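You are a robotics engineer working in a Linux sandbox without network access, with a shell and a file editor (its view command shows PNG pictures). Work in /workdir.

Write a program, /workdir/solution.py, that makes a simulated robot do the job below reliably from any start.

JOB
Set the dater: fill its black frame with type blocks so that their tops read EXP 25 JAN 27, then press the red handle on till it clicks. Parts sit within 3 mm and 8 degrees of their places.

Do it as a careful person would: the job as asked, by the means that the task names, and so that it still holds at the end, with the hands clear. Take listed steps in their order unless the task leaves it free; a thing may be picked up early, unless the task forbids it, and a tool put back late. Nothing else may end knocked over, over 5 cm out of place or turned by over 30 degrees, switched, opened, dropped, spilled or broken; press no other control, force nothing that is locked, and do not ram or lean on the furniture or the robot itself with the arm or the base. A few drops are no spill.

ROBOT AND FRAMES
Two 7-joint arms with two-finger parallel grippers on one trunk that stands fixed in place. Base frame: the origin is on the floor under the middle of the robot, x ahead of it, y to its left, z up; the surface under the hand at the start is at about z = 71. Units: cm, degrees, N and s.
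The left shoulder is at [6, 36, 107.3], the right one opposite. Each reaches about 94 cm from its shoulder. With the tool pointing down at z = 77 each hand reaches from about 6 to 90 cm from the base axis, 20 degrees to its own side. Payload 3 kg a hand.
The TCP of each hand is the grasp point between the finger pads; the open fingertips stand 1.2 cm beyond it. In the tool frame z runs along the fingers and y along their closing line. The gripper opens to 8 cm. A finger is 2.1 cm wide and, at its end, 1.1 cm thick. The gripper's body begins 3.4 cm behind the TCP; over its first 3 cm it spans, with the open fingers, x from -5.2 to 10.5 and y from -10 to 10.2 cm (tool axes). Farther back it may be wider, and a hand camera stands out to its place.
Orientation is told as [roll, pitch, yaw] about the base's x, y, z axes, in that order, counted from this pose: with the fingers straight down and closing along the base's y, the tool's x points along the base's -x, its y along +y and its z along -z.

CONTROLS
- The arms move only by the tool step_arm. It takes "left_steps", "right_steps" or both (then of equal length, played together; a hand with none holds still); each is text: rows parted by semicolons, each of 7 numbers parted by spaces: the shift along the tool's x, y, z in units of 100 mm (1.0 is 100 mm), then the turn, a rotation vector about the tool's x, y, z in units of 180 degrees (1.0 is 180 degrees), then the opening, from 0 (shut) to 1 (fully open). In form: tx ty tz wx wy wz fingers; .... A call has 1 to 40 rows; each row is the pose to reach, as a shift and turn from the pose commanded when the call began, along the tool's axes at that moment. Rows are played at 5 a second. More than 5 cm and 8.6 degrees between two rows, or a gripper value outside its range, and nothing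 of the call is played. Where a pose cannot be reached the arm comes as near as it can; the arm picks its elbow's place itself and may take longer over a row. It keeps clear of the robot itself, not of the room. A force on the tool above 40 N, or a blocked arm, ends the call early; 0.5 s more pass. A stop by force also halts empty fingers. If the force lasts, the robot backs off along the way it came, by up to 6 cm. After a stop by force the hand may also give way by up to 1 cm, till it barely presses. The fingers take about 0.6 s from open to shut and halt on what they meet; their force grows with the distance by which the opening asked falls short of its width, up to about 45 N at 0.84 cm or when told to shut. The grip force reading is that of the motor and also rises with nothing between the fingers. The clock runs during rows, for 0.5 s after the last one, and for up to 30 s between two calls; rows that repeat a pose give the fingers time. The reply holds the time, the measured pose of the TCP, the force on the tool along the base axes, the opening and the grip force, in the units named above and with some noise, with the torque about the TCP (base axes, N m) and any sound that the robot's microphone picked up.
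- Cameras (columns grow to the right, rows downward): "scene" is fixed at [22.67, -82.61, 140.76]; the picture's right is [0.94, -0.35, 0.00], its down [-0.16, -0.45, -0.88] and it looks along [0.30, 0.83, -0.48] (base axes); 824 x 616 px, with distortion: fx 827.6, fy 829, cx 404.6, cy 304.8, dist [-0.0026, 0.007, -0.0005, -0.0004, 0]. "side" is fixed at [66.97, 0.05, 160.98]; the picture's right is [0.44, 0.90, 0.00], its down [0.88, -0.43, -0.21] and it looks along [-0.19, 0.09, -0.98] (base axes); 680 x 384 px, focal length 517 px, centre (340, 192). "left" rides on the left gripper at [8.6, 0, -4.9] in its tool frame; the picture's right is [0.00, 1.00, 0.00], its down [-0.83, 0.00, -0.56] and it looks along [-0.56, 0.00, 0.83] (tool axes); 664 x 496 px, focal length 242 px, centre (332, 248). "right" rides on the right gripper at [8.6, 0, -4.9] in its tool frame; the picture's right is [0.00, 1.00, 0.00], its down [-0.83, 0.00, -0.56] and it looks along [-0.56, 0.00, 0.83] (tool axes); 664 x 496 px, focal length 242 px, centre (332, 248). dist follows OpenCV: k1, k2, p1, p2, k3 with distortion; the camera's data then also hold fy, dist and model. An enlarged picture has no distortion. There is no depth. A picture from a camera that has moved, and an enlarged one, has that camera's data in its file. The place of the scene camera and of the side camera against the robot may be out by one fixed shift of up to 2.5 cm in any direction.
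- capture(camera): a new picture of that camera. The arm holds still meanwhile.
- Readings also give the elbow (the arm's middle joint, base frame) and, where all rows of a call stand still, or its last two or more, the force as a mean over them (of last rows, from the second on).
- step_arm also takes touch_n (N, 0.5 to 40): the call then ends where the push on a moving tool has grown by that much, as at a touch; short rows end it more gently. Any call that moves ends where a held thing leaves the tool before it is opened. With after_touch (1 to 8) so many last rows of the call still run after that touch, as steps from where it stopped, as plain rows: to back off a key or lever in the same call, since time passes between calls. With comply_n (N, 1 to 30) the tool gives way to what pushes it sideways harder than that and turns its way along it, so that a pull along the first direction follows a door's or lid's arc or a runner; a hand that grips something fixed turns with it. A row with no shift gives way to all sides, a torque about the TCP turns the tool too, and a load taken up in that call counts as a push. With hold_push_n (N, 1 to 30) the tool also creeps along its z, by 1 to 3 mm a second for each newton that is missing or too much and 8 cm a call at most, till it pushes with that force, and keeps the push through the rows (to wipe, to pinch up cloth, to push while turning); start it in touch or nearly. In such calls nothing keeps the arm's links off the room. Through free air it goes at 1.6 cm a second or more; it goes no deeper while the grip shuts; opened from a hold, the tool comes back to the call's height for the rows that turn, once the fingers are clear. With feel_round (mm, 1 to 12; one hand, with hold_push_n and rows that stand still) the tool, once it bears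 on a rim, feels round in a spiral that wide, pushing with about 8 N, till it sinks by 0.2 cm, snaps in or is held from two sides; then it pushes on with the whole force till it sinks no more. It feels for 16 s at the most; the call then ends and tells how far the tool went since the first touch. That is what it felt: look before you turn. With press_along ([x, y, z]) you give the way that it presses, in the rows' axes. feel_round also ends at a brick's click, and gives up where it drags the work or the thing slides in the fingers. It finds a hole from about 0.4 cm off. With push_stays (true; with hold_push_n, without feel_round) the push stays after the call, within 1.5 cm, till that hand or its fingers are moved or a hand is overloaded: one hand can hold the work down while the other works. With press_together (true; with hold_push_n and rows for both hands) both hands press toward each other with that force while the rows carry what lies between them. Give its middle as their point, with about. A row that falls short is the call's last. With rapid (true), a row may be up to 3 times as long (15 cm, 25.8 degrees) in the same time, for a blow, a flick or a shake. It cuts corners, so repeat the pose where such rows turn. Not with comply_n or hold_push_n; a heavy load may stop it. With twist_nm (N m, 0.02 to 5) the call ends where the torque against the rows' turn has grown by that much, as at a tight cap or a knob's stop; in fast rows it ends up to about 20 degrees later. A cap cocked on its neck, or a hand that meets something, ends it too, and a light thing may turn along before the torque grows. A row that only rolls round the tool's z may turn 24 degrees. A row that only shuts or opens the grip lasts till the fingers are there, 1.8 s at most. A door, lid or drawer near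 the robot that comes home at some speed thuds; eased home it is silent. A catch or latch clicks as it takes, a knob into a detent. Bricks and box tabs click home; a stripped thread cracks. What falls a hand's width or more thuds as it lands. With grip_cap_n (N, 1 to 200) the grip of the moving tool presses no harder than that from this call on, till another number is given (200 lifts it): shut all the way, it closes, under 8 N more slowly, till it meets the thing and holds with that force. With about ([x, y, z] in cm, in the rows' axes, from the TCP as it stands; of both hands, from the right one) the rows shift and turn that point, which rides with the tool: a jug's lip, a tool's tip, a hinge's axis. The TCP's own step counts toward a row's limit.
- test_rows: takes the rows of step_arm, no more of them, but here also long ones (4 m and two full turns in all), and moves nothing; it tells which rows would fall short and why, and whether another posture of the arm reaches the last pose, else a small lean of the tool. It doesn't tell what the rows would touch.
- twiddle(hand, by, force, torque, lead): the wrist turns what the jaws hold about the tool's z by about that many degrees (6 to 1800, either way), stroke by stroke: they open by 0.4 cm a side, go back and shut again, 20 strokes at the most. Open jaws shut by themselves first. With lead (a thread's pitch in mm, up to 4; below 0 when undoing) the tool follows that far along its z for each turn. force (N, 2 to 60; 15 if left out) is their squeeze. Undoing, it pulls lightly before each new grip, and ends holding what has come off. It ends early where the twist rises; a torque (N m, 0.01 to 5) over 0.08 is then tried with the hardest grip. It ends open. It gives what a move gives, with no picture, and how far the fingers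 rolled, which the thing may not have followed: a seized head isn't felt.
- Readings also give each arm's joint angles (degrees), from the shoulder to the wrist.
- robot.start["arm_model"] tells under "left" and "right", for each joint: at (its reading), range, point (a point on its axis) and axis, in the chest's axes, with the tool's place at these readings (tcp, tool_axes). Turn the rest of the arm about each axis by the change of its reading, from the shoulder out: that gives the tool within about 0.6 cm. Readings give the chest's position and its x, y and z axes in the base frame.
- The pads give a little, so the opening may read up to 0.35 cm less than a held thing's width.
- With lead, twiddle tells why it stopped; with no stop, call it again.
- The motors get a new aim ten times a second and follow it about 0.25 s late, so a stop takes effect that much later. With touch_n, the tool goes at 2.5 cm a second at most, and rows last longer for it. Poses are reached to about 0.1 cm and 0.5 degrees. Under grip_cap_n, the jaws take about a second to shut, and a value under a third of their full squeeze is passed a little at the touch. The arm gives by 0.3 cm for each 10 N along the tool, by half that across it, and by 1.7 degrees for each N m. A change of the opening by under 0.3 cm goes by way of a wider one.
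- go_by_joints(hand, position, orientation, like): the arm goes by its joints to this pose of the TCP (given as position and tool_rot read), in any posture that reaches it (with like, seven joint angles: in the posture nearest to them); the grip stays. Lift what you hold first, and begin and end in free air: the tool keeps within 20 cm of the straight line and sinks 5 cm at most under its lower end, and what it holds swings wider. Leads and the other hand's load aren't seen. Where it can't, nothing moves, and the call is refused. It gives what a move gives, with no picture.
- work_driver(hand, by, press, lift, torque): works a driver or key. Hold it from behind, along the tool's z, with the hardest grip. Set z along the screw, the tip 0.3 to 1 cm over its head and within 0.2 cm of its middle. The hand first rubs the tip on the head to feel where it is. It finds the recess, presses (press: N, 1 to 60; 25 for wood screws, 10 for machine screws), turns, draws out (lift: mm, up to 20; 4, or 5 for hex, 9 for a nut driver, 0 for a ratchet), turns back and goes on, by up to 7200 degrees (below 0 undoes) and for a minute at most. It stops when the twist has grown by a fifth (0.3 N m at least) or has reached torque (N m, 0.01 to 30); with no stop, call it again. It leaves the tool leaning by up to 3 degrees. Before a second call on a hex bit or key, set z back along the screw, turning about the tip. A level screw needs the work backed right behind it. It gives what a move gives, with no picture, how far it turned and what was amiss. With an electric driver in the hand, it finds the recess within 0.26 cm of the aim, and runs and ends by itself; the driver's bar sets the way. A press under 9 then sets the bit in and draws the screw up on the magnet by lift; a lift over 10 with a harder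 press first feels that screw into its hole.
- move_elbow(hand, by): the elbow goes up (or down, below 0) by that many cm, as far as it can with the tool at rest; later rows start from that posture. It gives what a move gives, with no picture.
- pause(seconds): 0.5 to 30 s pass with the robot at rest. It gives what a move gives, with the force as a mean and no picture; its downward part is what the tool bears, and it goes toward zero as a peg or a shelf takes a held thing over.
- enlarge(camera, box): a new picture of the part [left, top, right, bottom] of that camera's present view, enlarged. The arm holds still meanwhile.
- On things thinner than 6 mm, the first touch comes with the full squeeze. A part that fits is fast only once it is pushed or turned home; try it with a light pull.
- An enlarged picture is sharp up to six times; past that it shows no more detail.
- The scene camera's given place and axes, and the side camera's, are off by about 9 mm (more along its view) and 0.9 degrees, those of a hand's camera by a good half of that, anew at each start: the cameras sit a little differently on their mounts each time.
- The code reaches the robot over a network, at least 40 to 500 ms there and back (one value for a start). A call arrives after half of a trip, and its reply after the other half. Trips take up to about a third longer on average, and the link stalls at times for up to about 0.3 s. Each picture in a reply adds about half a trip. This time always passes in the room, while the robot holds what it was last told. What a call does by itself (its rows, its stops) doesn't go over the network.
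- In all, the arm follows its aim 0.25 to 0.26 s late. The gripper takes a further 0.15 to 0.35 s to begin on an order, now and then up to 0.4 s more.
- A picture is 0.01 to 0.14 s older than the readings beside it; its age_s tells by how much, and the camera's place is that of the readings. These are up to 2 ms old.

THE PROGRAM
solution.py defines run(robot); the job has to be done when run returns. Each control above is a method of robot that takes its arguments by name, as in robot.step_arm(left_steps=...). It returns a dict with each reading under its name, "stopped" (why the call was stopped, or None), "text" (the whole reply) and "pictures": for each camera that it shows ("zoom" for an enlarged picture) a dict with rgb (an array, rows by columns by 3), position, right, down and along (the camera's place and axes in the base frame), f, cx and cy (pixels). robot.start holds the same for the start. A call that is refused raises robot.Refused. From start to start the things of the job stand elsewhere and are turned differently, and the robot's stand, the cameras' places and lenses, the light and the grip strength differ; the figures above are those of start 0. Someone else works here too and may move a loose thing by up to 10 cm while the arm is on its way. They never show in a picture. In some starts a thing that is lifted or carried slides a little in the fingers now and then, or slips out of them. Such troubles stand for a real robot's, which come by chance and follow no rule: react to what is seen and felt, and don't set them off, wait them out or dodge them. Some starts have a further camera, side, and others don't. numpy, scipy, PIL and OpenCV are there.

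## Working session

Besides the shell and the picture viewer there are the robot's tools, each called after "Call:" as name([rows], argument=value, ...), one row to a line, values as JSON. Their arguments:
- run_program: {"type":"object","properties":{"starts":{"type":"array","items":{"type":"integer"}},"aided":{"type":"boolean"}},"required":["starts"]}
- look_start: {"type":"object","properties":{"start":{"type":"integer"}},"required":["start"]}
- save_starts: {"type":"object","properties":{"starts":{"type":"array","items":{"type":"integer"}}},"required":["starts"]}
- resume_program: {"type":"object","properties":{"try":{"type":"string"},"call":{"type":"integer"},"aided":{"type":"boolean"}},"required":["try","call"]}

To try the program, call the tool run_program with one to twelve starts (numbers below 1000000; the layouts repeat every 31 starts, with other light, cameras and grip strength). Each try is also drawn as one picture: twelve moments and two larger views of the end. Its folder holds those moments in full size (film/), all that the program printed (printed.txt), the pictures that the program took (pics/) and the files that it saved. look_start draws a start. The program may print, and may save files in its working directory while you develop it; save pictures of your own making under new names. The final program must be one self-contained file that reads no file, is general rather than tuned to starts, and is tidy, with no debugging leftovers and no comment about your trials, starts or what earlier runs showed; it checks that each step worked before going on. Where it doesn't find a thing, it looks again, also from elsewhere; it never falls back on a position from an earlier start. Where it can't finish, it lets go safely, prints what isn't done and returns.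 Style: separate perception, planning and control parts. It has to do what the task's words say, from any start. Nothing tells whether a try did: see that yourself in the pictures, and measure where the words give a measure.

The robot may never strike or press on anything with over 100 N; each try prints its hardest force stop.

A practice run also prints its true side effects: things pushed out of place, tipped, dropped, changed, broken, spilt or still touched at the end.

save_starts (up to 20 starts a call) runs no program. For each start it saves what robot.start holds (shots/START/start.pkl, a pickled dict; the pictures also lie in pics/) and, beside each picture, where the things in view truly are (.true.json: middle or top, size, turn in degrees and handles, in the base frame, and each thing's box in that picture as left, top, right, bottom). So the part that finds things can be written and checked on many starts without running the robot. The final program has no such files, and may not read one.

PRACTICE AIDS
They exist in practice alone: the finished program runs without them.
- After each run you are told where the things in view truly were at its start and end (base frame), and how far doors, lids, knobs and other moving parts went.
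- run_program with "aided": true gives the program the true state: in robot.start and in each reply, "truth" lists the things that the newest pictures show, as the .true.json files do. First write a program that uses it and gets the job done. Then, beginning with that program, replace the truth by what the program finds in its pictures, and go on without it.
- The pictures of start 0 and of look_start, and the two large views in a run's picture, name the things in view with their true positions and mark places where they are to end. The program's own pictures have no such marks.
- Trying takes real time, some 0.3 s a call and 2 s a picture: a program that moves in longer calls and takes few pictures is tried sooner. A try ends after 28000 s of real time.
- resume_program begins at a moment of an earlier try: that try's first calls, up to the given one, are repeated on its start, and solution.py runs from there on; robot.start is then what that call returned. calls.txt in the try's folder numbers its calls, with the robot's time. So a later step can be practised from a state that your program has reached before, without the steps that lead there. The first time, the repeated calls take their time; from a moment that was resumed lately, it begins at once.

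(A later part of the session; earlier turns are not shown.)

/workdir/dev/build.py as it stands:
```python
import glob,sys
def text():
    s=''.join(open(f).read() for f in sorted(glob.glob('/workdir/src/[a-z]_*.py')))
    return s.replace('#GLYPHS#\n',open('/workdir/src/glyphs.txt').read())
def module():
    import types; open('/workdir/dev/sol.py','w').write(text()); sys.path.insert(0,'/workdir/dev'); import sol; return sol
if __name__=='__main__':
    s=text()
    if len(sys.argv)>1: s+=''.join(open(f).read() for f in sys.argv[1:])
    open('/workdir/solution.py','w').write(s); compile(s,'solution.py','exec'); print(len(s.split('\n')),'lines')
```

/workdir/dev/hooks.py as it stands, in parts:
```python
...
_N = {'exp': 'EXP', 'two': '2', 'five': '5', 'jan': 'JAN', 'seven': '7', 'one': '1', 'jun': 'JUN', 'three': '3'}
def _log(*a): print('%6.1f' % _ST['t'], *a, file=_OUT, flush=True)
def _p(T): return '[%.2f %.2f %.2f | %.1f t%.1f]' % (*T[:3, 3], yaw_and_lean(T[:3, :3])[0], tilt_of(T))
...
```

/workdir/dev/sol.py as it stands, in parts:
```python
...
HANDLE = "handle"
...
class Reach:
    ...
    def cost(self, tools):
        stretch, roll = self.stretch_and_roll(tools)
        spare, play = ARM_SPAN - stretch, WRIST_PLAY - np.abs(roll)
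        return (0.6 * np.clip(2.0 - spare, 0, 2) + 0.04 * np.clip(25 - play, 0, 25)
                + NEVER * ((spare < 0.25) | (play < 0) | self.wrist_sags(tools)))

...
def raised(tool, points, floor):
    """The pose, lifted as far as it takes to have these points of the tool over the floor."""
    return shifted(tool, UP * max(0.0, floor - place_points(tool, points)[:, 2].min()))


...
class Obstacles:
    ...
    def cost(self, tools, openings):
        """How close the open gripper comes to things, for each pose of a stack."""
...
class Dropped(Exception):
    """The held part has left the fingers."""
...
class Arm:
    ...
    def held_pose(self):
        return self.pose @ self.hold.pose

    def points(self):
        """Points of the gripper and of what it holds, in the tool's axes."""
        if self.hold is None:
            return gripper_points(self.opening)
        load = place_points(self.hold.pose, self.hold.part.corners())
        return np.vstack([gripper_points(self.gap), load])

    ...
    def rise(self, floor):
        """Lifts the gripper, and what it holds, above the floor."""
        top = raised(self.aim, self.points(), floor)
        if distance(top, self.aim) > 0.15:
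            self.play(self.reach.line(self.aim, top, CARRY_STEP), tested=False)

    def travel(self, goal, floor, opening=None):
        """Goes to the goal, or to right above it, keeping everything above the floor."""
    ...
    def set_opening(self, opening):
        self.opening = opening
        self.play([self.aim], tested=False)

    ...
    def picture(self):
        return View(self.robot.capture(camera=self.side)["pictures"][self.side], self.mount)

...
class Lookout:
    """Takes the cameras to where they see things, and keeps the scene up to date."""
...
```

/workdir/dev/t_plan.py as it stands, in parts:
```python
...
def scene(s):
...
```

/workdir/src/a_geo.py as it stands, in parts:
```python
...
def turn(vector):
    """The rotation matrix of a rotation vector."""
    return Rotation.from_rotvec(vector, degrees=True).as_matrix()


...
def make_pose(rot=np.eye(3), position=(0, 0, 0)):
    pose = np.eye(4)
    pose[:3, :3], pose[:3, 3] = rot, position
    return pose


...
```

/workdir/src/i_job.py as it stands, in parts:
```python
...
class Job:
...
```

Call:
run_program(starts=[62,75,68,67], aided=true)

```text
start 62: the program ran to its end; ended at 520 s after 359 calls; force stops 0; side effects: none; picture: runs/028_start62/film.png
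truly, at the start (base frame, cm): exp type block middle [54.8, -1.1, 72.9], turned -135.0 degrees; two type block middle [62.5, -5.2, 72.5], turned -114.0 degrees; five type block middle [57.2, 15.6, 72.5], turned -51.0 degrees; jan type block middle [74.8, 5.1, 72.5], turned -69.0 degrees; two type block middle [61.8, -11.3, 72.5], turned -4.0 degrees; seven type block middle [79.4, 10.1, 72.5], turned -134.0 degrees; dater handle middle [74.9, 15.1, 73.8], turned -151.0 degrees; three type block middle [51.1, -4.8, 72.9], turned -135.0 degrees; kitchen scale tare button middle [65.0, -17.6, 72.9], slid to -0.0 (shut 0.0, open 0.2); jun type block middle [58.9, 3.1, 72.9], turned -135.0 degrees; dater frame middle [69.6, 21.6, 72.8], turned -135.0 degrees; one type block middle [53.0, 5.7, 72.9], turned -135.0 degrees; kitchen scale middle [75.0, -19.8, 71.9], turned -135.0 degrees
truly, at the end (base frame, cm): exp type block middle [73.4, 25.3, 73.1], turned -135.0 degrees; two type block middle [71.7, 23.5, 73.1], turned -135.0 degrees; five type block middle [70.3, 22.2, 73.1], turned -135.0 degrees; jan type block middle [68.6, 20.5, 73.1], turned -135.0 degrees; two type block middle [66.8, 18.7, 73.1], turned -134.0 degrees; seven type block middle [65.5, 17.4, 73.1], turned -135.0 degrees; dater handle middle [69.7, 21.6, 76.3], turned -135.0 degrees; dater frame middle [69.7, 21.6, 72.8], turned -135.0 degrees; jun type block middle [58.9, 3.1, 72.9], turned -135.0 degrees; marker cap middle [85.6, 7.8, 72.0], turned 134.0 degrees; black marker pen middle [82.0, 4.5, 71.9], turned 135.0 degrees; one type block middle [53.0, 5.7, 72.9], turned -135.0 degrees; three type block middle [51.1, -4.8, 72.9], turned -135.0 degrees; order card middle [83.8, -8.1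, 71.0], turned -47.0 degrees; kitchen scale tare button middle [65.0, -17.6, 72.9], slid to -0.0 (shut 0.0, open 0.2)
truly, parts that move: kitchen scale tare button slides from 0 (shut) to 2 (open) mm: -0 at the start, -0 to -0 on the way, -0 at the end; top cabinet drawer slides from 0 (shut) to 455 (open) mm: 0 at the start, 0 to 0 on the way, 0 at the end; right front corner flap tab turns from 0 (shut) to 60 (open) degrees: 0 at the start, 0 to 0 on the way, 0 at the end; right front corner flap turns from 0 (shut) to 90 (open) degrees: 0 at the start, 0 to 0 on the way, 0 at the end
The dater reads EXP 25 JAN 27 and its handle is on.

start 75: the program ran to its end; ended at 375 s after 269 calls; force stops 0; side effects: none; picture: runs/028_start75/film.png
truly, at the start (base frame, cm): exp type block middle [65.7, -11.1, 72.5], turned 116.0 degrees; two type block middle [62.4, -18.1, 72.5], turned 23.0 degrees; five type block middle [63.3, 1.3, 72.5], turned -102.0 degrees; jan type block middle [55.4, -19.9, 72.5], turned 110.0 degrees; two type block middle [71.2, -6.4, 72.5], turned 64.0 degrees; seven type block middle [66.0, -2.0, 72.5], turned -143.0 degrees; dater handle middle [77.6, 4.4, 73.8], turned -160.0 degrees; kitchen scale tare button middle [61.5, -28.2, 72.9], slid to -0.0 (shut 0.0, open 0.2); three type block middle [47.5, -15.4, 72.9], turned -135.0 degrees; dater frame middle [66.1, 11.0, 72.8], turned -135.0 degrees; jun type block middle [55.4, -7.6, 72.9], turned -135.0 degrees; kitchen scale middle [71.4, -30.4, 71.9], turned -135.0 degrees; one type block middle [49.5, -4.9, 72.9], turned -135.0 degrees; order card middle [80.3, -18.7, 71.0], turned -47.0 degrees; black marker pen middle [78.5, -6.1, 71.9], turned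 135.0 degrees; marker cap middle [82.1, -2.8, 72.0], turned 134.0 degrees
truly, at the end (base frame, cm): exp type block middle [69.8, 14.7, 73.1], turned -135.0 degrees; two type block middle [63.3, 8.1, 73.1], turned -135.0 degrees; five type block middle [66.8, 11.6, 73.1], turned -135.0 degrees; jan type block middle [65.0, 9.8, 73.1], turned -135.0 degrees; two type block middle [68.0, 12.9, 73.1], turned -135.0 degrees; seven type block middle [62.0, 6.8, 73.1], turned -135.0 degrees; dater handle middle [66.2, 11.0, 76.3], turned -135.0 degrees; dater frame middle [66.2, 11.0, 72.8], turned -135.0 degrees; jun type block middle [55.4, -7.6, 72.9], turned -135.0 degrees; marker cap middle [82.1, -2.8, 72.0], turned 134.0 degrees; black marker pen middle [78.5, -6.1, 71.9], turned 135.0 degrees; one type block middle [49.5, -4.9, 72.9], turned -135.0 degrees; three type block middle [47.5, -15.4, 72.9], turned -135.0 degrees; order card middle [80.3, -18.7, 71.0], turned -47.0 degrees; kitchen scale tare button middle [61.5, -28.2, 72.9], slid to -0.0 (shut 0.0, open 0.2)
truly, parts that move: kitchen scale tare button slides from 0 (shut) to 2 (open) mm: -0 at the start, -0 to -0 on the way, -0 at the end; top cabinet drawer slides from 0 (shut) to 455 (open) mm: 0 at the start, 0 to 0 on the way, 0 at the end; right front corner flap tab turns from 0 (shut) to 60 (open) degrees: 0 at the start, 0 to 0 on the way, 0 at the end; right front corner flap turns from 0 (shut) to 90 (open) degrees: 0 at the start, 0 to 0 on the way, 0 at the end
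The dater reads EXP 25 JAN 27 and its handle is on.

start 68: the program ran to its end; ended at 1584 s after 919 calls; force stops 0; side effects: date two2 on the floor; picture: runs/028_start68/film.png
truly, at the start (base frame, cm): exp type block middle [59.5, -4.8, 72.5], turned 61.0 degrees; two type block middle [71.6, 11.3, 72.5], turned 32.0 degrees; five type block middle [64.9, 5.3, 72.5], turned -78.0 degrees; jan type block middle [51.0, -10.8, 72.5], turned 139.0 degrees; two type block middle [52.6, 18.1, 72.5], turned -9.0 degrees; seven type block middle [59.2, 9.8, 72.5], turned -65.0 degrees; dater handle middle [74.9, 22.8, 73.8], turned -138.0 degrees; dater frame middle [62.6, 21.6, 72.8], turned -135.0 degrees; kitchen scale tare button middle [57.9, -17.6, 72.9], slid to -0.0 (shut 0.0, open 0.2); kitchen scale middle [67.9, -19.8, 71.9], turned -135.0 degrees; order card middle [76.7, -8.1, 71.0], turned -47.0 degrees; card offcut middle [84.1, -17.7, 71.0], turned -115.0 degrees; jun type block middle [51.8, 3.1, 72.9], turned -135.0 degrees; three type block middle [44.0, -4.8, 72.9], turned -135.0 degrees; rubber stamp middle [86.3, -28.3, 74.9], turned -131.0 degrees; black marker pen middle [74.9, 4.5, 71.9], turned 135.0 degrees
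truly, at the end (base frame, cm): exp type block middle [66.3, 25.3, 73.1], turned -135.0 degrees; two type block middle [59.7, 18.8, 73.1], turned -135.0 degrees; five type block middle [63.2, 22.3, 73.1], turned -135.0 degrees; jan type block middle [61.4, 20.5, 73.1], turned -135.0 degrees; two type block middle [58.6, 72.3, 1.1], turned 51.0 degrees; seven type block middle [58.4, 17.5, 73.1], turned -135.0 degrees; dater handle middle [74.9, 22.8, 73.8], turned -138.0 degrees; dater frame middle [62.6, 21.6, 72.8], turned -135.0 degrees; marker cap middle [78.6, 7.8, 72.0], turned 134.0 degrees; jun type block middle [51.8, 3.1, 72.9], turned -135.0 degrees; black marker pen middle [74.9, 4.5, 71.9], turned 135.0 degrees; one type block middle [46.0, 5.7, 72.9], turned -135.0 degrees; three type block middle [44.0, -4.8, 72.9], turned -135.0 degrees; order card middle [76.7, -8.1, 71.0], turned -47.0 degrees; kitchen scale tare button middle [57.9, -17.6, 72.9], slid to -0.0 (shut 0.0, open 0.2)
truly, parts that move: kitchen scale tare button slides from 0 (shut) to 2 (open) mm: -0 at the start, -0 to -0 on the way, -0 at the end; top cabinet drawer slides from 0 (shut) to 455 (open) mm: 0 at the start, 0 to 0 on the way, 0 at the end; right front corner flap tab turns from 0 (shut) to 60 (open) degrees: 0 at the start, 0 to 0 on the way, 0 at the end; right front corner flap turns from 0 (shut) to 90 (open) degrees: 0 at the start, 0 to 0 on the way, 0 at the end; right front corner flap turns from 0 (shut) to 90 (open) degrees: 0 at the start, 0 to 0 on the way, 0 at the end; right front corner flap turns from 0 (shut) to 90 (open) degrees: 0 at the start, 0 to 0 on the way, 0 at the end; front wall turns from 0 (shut) to 90 (open) degrees: 0 at the start, 0 to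 0 on the way, 0 at the end; right side wall front tab turns from 0 (shut) to 60 (open) degrees: -0 at the start, -0 to -0 on the way, -0 at the end
Stopped because the 2 block was not found. Not done: setting the 2 block, pressing the handle on.

start 67: the program ran to its end; ended at 444 s after 326 calls; force stops 0; side effects: none; picture: runs/028_start67/film.png
truly, at the start (base frame, cm): exp type block middle [59.1, -5.1, 72.5], turned 58.0 degrees; two type block middle [56.7, 0.8, 72.5], turned -44.0 degrees; five type block middle [46.4, 6.1, 72.9], turned -135.0 degrees; jan type block middle [54.0, 20.0, 72.5], turned 160.0 degrees; two type block middle [66.5, 9.7, 72.5], turned -137.0 degrees; seven type block middle [70.8, 15.6, 72.5], turned -117.0 degrees; dater handle middle [81.4, 18.7, 73.8], turned 52.0 degrees; kitchen scale tare button middle [61.5, -14.1, 72.9], slid to -0.0 (shut 0.0, open 0.2); kitchen scale middle [71.4, -16.2, 71.9], turned -135.0 degrees; three type block middle [47.5, -1.3, 72.9], turned -135.0 degrees; jun type block middle [55.4, 6.6, 72.9], turned -135.0 degrees; one type block middle [49.5, 9.2, 72.9], turned -135.0 degrees; dater frame middle [66.1, 25.1, 72.8], turned -135.0 degrees; order card middle [80.3, -4.6, 71.0], turned -47.0 degrees; ink pad middle [83.1, -33.6, 71.8], turned -135.0 degrees; card offcut middle [87.7, -14.1, 71.0], turned -115.0 degrees
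truly, at the end (base frame, cm): exp type block middle [69.8, 28.8, 73.1], turned -135.0 degrees; two type block middle [63.2, 22.2, 73.1], turned -135.0 degrees; five type block middle [66.7, 25.7, 73.1], turned -135.0 degrees; jan type block middle [65.0, 24.0, 73.1], turned -135.0 degrees; two type block middle [68.0, 27.1, 73.1], turned -135.0 degrees; seven type block middle [61.9, 20.9, 73.1], turned -135.0 degrees; dater handle middle [66.1, 25.1, 76.3], turned 45.0 degrees; dater frame middle [66.1, 25.1, 72.8], turned -135.0 degrees; jun type block middle [55.4, 6.6, 72.9], turned -135.0 degrees; marker cap middle [82.1, 11.3, 72.0], turned 134.0 degrees; black marker pen middle [78.5, 8.0, 71.9], turned 135.0 degrees; one type block middle [49.5, 9.2, 72.9], turned -135.0 degrees; three type block middle [47.5, -1.3, 72.9], turned -135.0 degrees; order card middle [80.3, -4.6, 71.0], turned -47.0 degrees; kitchen scale tare button middle [61.5, -14.1, 72.9], slid to -0.0 (shut 0.0, open 0.2)
truly, parts that move: kitchen scale tare button slides from 0 (shut) to 2 (open) mm: -0 at the start, -0 to -0 on the way, -0 at the end; right front corner flap turns from 0 (shut) to 90 (open) degrees: 0 at the start, 0 to 0 on the way, 0 at the end; right side wall turns from 0 (shut) to 90 (open) degrees: 0 at the start, 0 to 0 on the way, 0 at the end; right front corner flap tab turns from 0 (shut) to 60 (open) degrees: 0 at the start, 0 to 0 on the way, 0 at the end; right front corner flap turns from 0 (shut) to 90 (open) degrees: 0 at the start, 0 to 0 on the way, 0 at the end; right front corner flap turns from 0 (shut) to 90 (open) degrees: 0 at the start, 0 to 0 on the way, 0 at the end; front wall turns from 0 (shut) to 90 (open) degrees: 0 at the start, 0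 to 0 on the way, 0 at the end; left front corner flap tab turns from 0 (shut) to 60 (open) degrees: -0 at the start, -0 to -0 on the way, -0 at the end
The dater reads EXP 25 JAN 27 and its handle is on.
```

```bash
cd /workdir; for s in 62 75 68 67; do echo "--- $s"; grep '!!\|TRUE\|STOPOVER' runs/028_start$s/log.txt | cut -c1-190 | head -14; done
```

```text
--- 62
  75.8 !! SABOTAGE lean 0 [66.17 6.71 80.60 | -122.4 t0.1]
  77.5 !! Dropped sabotage in fit
  77.5    TRUE [([68.9, -0.4, 71.7], 82.0, 90), ([61.8, -11.3, 72.5], -4.0, 0)]
  77.5 !! search 2 near [66.21  6.77 80.41]
 105.8   plan STOPOVER cost 29.5 fitter open 3.4 tool [68.76 -0.06 72.62 | -90.1 l0.0] grasp [-0.96  0.   -1.1 ] goal [68.50 2.00 71.66 | 40.0 t90.0]
 171.6   plan STOPOVER cost 19.6 fitter open 3.4 tool [67.92 1.48 72.70 | -140.3 l35.0] grasp [-1.05  0.   -0.8 ] goal [83.50 27.50 73.96 | -80.0 t0.0]
--- 75
  74.9 !! Dropped the part slipped out of the fingers in play
  74.9    TRUE [([62.4, -18.1, 72.5], 23.0, 0), ([71.2, -6.4, 72.5], 64.0, 0)]
  74.9 !! search 2 near [71.21 -6.42 80.46]
--- 68
  87.4 !! SABOTAGE lean 35 [57.67 20.11 80.62 | -58.8 t35.0]
  89.2 !! Dropped sabotage in fit
  89.2    TRUE [([71.6, 11.3, 72.5], 32.0, 0), ([66.3, 62.7, 3.5], 9.0, 115)]
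  89.2 !! search 2 near [57.51 20.2  80.74]
 608.1 !! Setback a pose is out of reach in play
 619.2 !! Unfinished the 2 block was not found in search
 846.6    TRUE [([59.7, 18.8, 73.1], -135.0, 0), ([58.6, 72.3, 1.1], 51.0, 90)]
 846.6 !! search 2 near None
1202.9 !! Unfinished the 2 block was not found in search
1207.8    TRUE [([59.7, 18.8, 73.1], -135.0, 0), ([58.6, 72.3, 1.1], 51.0, 90)]
1207.8 !! search 2 near None
1566.2 !! Setback a pose is out of reach in play
1576.5 !! Unfinished the 2 block was not found in search
--- 67
  77.3 !! SABOTAGE lean 45 [68.04 24.23 81.20 | -135.1 t45.1]
  78.9 !! Dropped sabotage in fit
  78.9    TRUE [([56.7, 0.8, 72.5], -44.0, 0), ([76.3, 26.5, 72.1], 9.0, 90)]
  78.9 !! search 2 near [68.01 24.12 80.96]
 102.8   plan STOPOVER cost 27.3 fitter open 2.6 tool [76.27 27.19 73.01 | -80.8 l35.0] grasp [-0.   -0.95 -0.8 ] goal [82.00 39.50 73.97 | -20.0 t0.0]
 401.1 !! SABOTAGE lean 0 [78.77 19.63 77.53 | 50.5 t0.1]
 402.7 !! Dropped sabotage in fit
 402.7    TRUE [([78.7, 19.7, 73.8], 51.0, 0)]
 402.7 !! search handle near [78.73 19.66 80.69]
```

```bash
cd /workdir && cat > dev/x_handle.py <<'EOF'


# ---- sabotage: topples the handle, with the frame left empty ----
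_carry = Job.carry; _SAB = {}
def _sab_carry(s, tool):
    arm = s.arm; part = arm.hold.part
    if not _SAB and part.name == HANDLE:
        _SAB['done'] = 1; rng = np.random.default_rng(int(abs(s.scene.frame[0, 3] * 1e4)))
        floor = s.scene.table + 3.5; arm.rise(floor)
        axis = arm.held_pose()[:3, 0] * rng.choice([-1, 1])
        for sign in (1, -1):
            T = make_pose(turn(40 * sign * axis) @ arm.aim[:3, :3], arm.aim[:3, 3])
            if arm.reach.cost(raised(T, arm.points(), floor)) < 1: break
        with suppress(Setback): arm.travel(T, floor)
        _log('!! SABOTAGE', _p(arm.held_pose()))
        arm.hold = None; arm.set_opening(6.0)
        raise Dropped('sabotage')
    _carry(s, tool)
Job.carry = _sab_carry
Job.fill_frame = lambda s: True
_search = Lookout.search
def _sab_search(s, name, place):
    s.arm.picture()
    _log('   TRUE', [(t['centre'], t['yaw'], t['tilt']) for t in _ST['truth'] if (t['name'] == 'dater handle' if name == HANDLE else _N.get(t['name'].split()[0]) == name)])
    _search(s, name, place)
Lookout.search = _sab_search
EOF
python3 dev/build.py dev/hooks.py dev/x_handle.py
```

```text
2247 lines
```

Call:
run_program(starts=[62,75,65,67], aided=true)

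```text
start 62: the program ran to its end; ended at 747 s after 402 calls; force stops 0; side effects: none; picture: runs/029_start62/film.png
truly, at the start (base frame, cm): exp type block middle [54.8, -1.1, 72.9], turned -135.0 degrees; two type block middle [62.5, -5.2, 72.5], turned -114.0 degrees; five type block middle [57.2, 15.6, 72.5], turned -51.0 degrees; jan type block middle [74.8, 5.1, 72.5], turned -69.0 degrees; two type block middle [61.8, -11.3, 72.5], turned -4.0 degrees; seven type block middle [79.4, 10.1, 72.5], turned -134.0 degrees; dater handle middle [74.9, 15.1, 73.8], turned -151.0 degrees; three type block middle [51.1, -4.8, 72.9], turned -135.0 degrees; kitchen scale tare button middle [65.0, -17.6, 72.9], slid to -0.0 (shut 0.0, open 0.2); jun type block middle [58.9, 3.1, 72.9], turned -135.0 degrees; dater frame middle [69.6, 21.6, 72.8], turned -135.0 degrees; one type block middle [53.0, 5.7, 72.9], turned -135.0 degrees; kitchen scale middle [75.0, -19.8, 71.9], turned -135.0 degrees
truly, at the end (base frame, cm): exp type block middle [54.8, -1.1, 72.9], turned -135.0 degrees; two type block middle [62.5, -5.2, 72.5], turned -114.0 degrees; five type block middle [57.2, 15.6, 72.5], turned -51.0 degrees; jan type block middle [74.8, 4.7, 72.5], turned -58.0 degrees; two type block middle [61.8, -11.3, 72.5], turned -4.0 degrees; seven type block middle [82.8, 5.4, 72.1], turned 171.0 degrees; dater handle middle [78.8, 7.6, 72.6], turned -152.0 degrees; kitchen scale tare button middle [65.0, -17.6, 72.9], slid to -0.0 (shut 0.0, open 0.2); jun type block middle [58.9, 3.1, 72.9], turned -135.0 degrees; three type block middle [51.1, -4.8, 72.9], turned -135.0 degrees; kitchen scale middle [75.0, -19.8, 71.9], turned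 -135.0 degrees; one type block middle [53.0, 5.7, 72.9], turned -135.0 degrees; order card middle [83.8, -8.1, 71.0], turned -47.0 degrees; black marker pen middle [83.6, 2.6, 71.9], turned -48.0 degrees; marker cap middle [87.4, 5.8, 71.8], turned -48.0 degrees; card offcut middle [91.2, -17.7, 71.0], turned -115.0 degrees
truly, parts that move: kitchen scale tare button slides from 0 (shut) to 2 (open) mm: -0 at the start, -0 to -0 on the way, -0 at the end; top cabinet drawer slides from 0 (shut) to 455 (open) mm: 0 at the start, 0 to 0 on the way, 0 at the end
Stopped because the handle could not be fitted: the fingers met something on their way down. Not done: setting the EXP block, setting the 2 block, setting the 5 block, setting the JAN block, setting the 2 block, setting the 7 block, pressing the handle on.

start 75: the program ran to its end; ended at 883 s after 449 calls; force stops 0; side effects: none; picture: runs/029_start75/film.png
truly, at the start (base frame, cm): exp type block middle [65.7, -11.1, 72.5], turned 116.0 degrees; two type block middle [62.4, -18.1, 72.5], turned 23.0 degrees; five type block middle [63.3, 1.3, 72.5], turned -102.0 degrees; jan type block middle [55.4, -19.9, 72.5], turned 110.0 degrees; two type block middle [71.2, -6.4, 72.5], turned 64.0 degrees; seven type block middle [66.0, -2.0, 72.5], turned -143.0 degrees; dater handle middle [77.6, 4.4, 73.8], turned -160.0 degrees; kitchen scale tare button middle [61.5, -28.2, 72.9], slid to -0.0 (shut 0.0, open 0.2); three type block middle [47.5, -15.4, 72.9], turned -135.0 degrees; dater frame middle [66.1, 11.0, 72.8], turned -135.0 degrees; jun type block middle [55.4, -7.6, 72.9], turned -135.0 degrees; kitchen scale middle [71.4, -30.4, 71.9], turned -135.0 degrees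; one type block middle [49.5, -4.9, 72.9], turned -135.0 degrees; order card middle [80.3, -18.7, 71.0], turned -47.0 degrees; black marker pen middle [78.5, -6.1, 71.9], turned 135.0 degrees; marker cap middle [82.1, -2.8, 72.0], turned 134.0 degrees
truly, at the end (base frame, cm): exp type block middle [65.7, -11.1, 72.5], turned 116.0 degrees; two type block middle [62.4, -18.1, 72.5], turned 23.0 degrees; five type block middle [63.3, 1.3, 72.5], turned -102.0 degrees; jan type block middle [55.4, -19.9, 72.5], turned 110.0 degrees; two type block middle [71.2, -6.4, 72.5], turned 64.0 degrees; seven type block middle [66.0, -2.0, 72.5], turned -143.0 degrees; dater handle middle [66.1, 11.0, 76.3], turned -135.0 degrees; dater frame middle [66.1, 11.0, 72.8], turned -135.0 degrees; jun type block middle [55.4, -7.6, 72.9], turned -135.0 degrees; one type block middle [49.5, -4.9, 72.9], turned -135.0 degrees; black marker pen middle [80.3, -8.1, 71.9], turned -63.0 degrees; marker cap middle [84.7, -6.0, 71.9], turned -63.0 degrees; three type block middle [47.5, -15.4, 72.9], turned -135.0 degrees; order card middle [80.3, -18.7, 71.0], turned -47.0 degrees; kitchen scale tare button middle [61.5, -28.2, 72.9], slid to -0.0 (shut 0.0, open 0.2)
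truly, parts that move: kitchen scale tare button slides from 0 (shut) to 2 (open) mm: -0 at the start, -0 to -0 on the way, -0 at the end; top cabinet drawer slides from 0 (shut) to 455 (open) mm: 0 at the start, 0 to 0 on the way, 0 at the end; right front corner flap tab turns from 0 (shut) to 60 (open) degrees: 0 at the start, 0 to 0 on the way, 0 at the end; right front corner flap turns from 0 (shut) to 90 (open) degrees: 0 at the start, 0 to 0 on the way, 0 at the end; right front corner flap turns from 0 (shut) to 90 (open) degrees: 0 at the start, 0 to 0 on the way, 0 at the end; right front corner flap turns from 0 (shut) to 90 (open) degrees: 0 at the start, 0 to 0 on the way, 0 at the end
The dater reads EXP 25 JAN 27 and its handle is on.

start 65: the program ran to its end; ended at 159 s after 85 calls; force stops 0; side effects: none; picture: runs/029_start65/film.png
truly, at the start (base frame, cm): exp type block middle [56.2, -11.9, 72.5], turned -29.0 degrees; two type block middle [45.8, -4.2, 72.5], turned -61.0 degrees; five type block middle [77.1, -0.8, 72.5], turned 16.0 degrees; jan type block middle [63.6, -11.6, 72.5], turned -157.0 degrees; two type block middle [67.0, -8.1, 72.5], turned -2.0 degrees; seven type block middle [64.1, -3.7, 72.5], turned 113.0 degrees; dater handle middle [74.2, 7.3, 73.8], turned 65.0 degrees; kitchen scale tare button middle [65.0, -24.7, 72.9], slid to -0.0 (shut 0.0, open 0.2); dater frame middle [69.6, 14.5, 72.8], turned -135.0 degrees; three type block middle [51.1, -11.9, 72.9], turned -135.0 degrees; jun type block middle [58.9, -4.0, 72.9], turned -135.0 degrees; kitchen scale middle [75.0, -26.9, 71.9], turned -135.0 degrees; one type block middle [53.0, -1.4, 72.9], turned -135.0 degrees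; marker cap middle [85.6, 0.7, 72.0], turned 134.0 degrees; black marker pen middle [82.0, -2.6, 71.9], turned 135.0 degrees; order card middle [83.8, -15.2, 71.0], turned -47.0 degrees
truly, at the end (base frame, cm): exp type block middle [56.2, -11.9, 72.5], turned -29.0 degrees; two type block middle [45.8, -4.2, 72.5], turned -61.0 degrees; five type block middle [77.1, -0.8, 72.5], turned 15.0 degrees; jan type block middle [63.6, -11.6, 72.5], turned -157.0 degrees; two type block middle [67.0, -8.1, 72.5], turned -2.0 degrees; seven type block middle [64.1, -3.7, 72.5], turned 113.0 degrees; dater handle middle [69.7, 14.5, 76.3], turned 45.0 degrees; dater frame middle [69.7, 14.5, 72.8], turned -135.0 degrees; jun type block middle [58.9, -4.0, 72.9], turned -135.0 degrees; marker cap middle [85.6, 0.7, 72.0], turned 134.0 degrees; black marker pen middle [82.0, -2.6, 71.9], turned 135.0 degrees; one type block middle [53.0, -1.4, 72.9], turned -135.0 degrees; three type block middle [51.1, -11.9, 72.9], turned -135.0 degrees; order card middle [83.8, -15.2, 71.0], turned -47.0 degrees; kitchen scale tare button middle [65.0, -24.7, 72.9], slid to -0.0 (shut 0.0, open 0.2)
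truly, parts that move: kitchen scale tare button slides from 0 (shut) to 2 (open) mm: -0 at the start, -0 to -0 on the way, -0 at the end; top cabinet drawer slides from 0 (shut) to 455 (open) mm: 0 at the start, 0 to 0 on the way, 0 at the end
The dater reads EXP 25 JAN 27 and its handle is on.

start 67: the program ran to its end; ended at 267 s after 157 calls; force stops 0; side effects: none; picture: runs/029_start67/film.png
truly, at the start (base frame, cm): exp type block middle [59.1, -5.1, 72.5], turned 58.0 degrees; two type block middle [56.7, 0.8, 72.5], turned -44.0 degrees; five type block middle [46.4, 6.1, 72.9], turned -135.0 degrees; jan type block middle [54.0, 20.0, 72.5], turned 160.0 degrees; two type block middle [66.5, 9.7, 72.5], turned -137.0 degrees; seven type block middle [70.8, 15.6, 72.5], turned -117.0 degrees; dater handle middle [81.4, 18.7, 73.8], turned 52.0 degrees; kitchen scale tare button middle [61.5, -14.1, 72.9], slid to -0.0 (shut 0.0, open 0.2); kitchen scale middle [71.4, -16.2, 71.9], turned -135.0 degrees; three type block middle [47.5, -1.3, 72.9], turned -135.0 degrees; jun type block middle [55.4, 6.6, 72.9], turned -135.0 degrees; one type block middle [49.5, 9.2, 72.9], turned -135.0 degrees; dater frame middle [66.1, 25.1, 72.8], turned -135.0 degrees; order card middle [80.3, -4.6, 71.0], turned -47.0 degrees; ink pad middle [83.1, -33.6, 71.8], turned -135.0 degrees; card offcut middle [87.7, -14.1, 71.0], turned -115.0 degrees
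truly, at the end (base frame, cm): exp type block middle [59.1, -5.1, 72.5], turned 58.0 degrees; two type block middle [56.7, 0.8, 72.5], turned -44.0 degrees; five type block middle [46.4, 6.1, 72.9], turned -135.0 degrees; jan type block middle [54.0, 20.0, 72.5], turned 160.0 degrees; two type block middle [66.5, 9.7, 72.5], turned -137.0 degrees; seven type block middle [70.8, 15.6, 72.5], turned -117.0 degrees; dater handle middle [66.2, 25.1, 76.3], turned -135.0 degrees; dater frame middle [66.2, 25.1, 72.8], turned -135.0 degrees; jun type block middle [55.4, 6.6, 72.9], turned -135.0 degrees; marker cap middle [82.1, 11.3, 72.0], turned 135.0 degrees; black marker pen middle [78.5, 8.0, 71.9], turned 135.0 degrees; one type block middle [49.5, 9.2, 72.9], turned -135.0 degrees; three type block middle [47.5, -1.3, 72.9], turned -135.0 degrees; order card middle [80.3, -4.6, 71.0], turned -47.0 degrees; kitchen scale tare button middle [61.5, -14.1, 72.9], slid to -0.0 (shut 0.0, open 0.2)
truly, parts that move: kitchen scale tare button slides from 0 (shut) to 2 (open) mm: -0 at the start, -0 to -0 on the way, -0 at the end; right front corner flap tab turns from 0 (shut) to 60 (open) degrees: 0 at the start, 0 to 0 on the way, 0 at the end; right front corner flap turns from 0 (shut) to 90 (open) degrees: 0 at the start, 0 to 0 on the way, 0 at the end; right front corner flap turns from 0 (shut) to 90 (open) degrees: 0 at the start, 0 to 0 on the way, 0 at the end; right front corner flap turns from 0 (shut) to 90 (open) degrees: 0 at the start, 0 to 0 on the way, 0 at the end; top cabinet drawer slides from 0 (shut) to 455 (open) mm: 0 at the start, 0 to 0 on the way, 0 at the end
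The dater reads EXP 25 JAN 27 and its handle is on.
```

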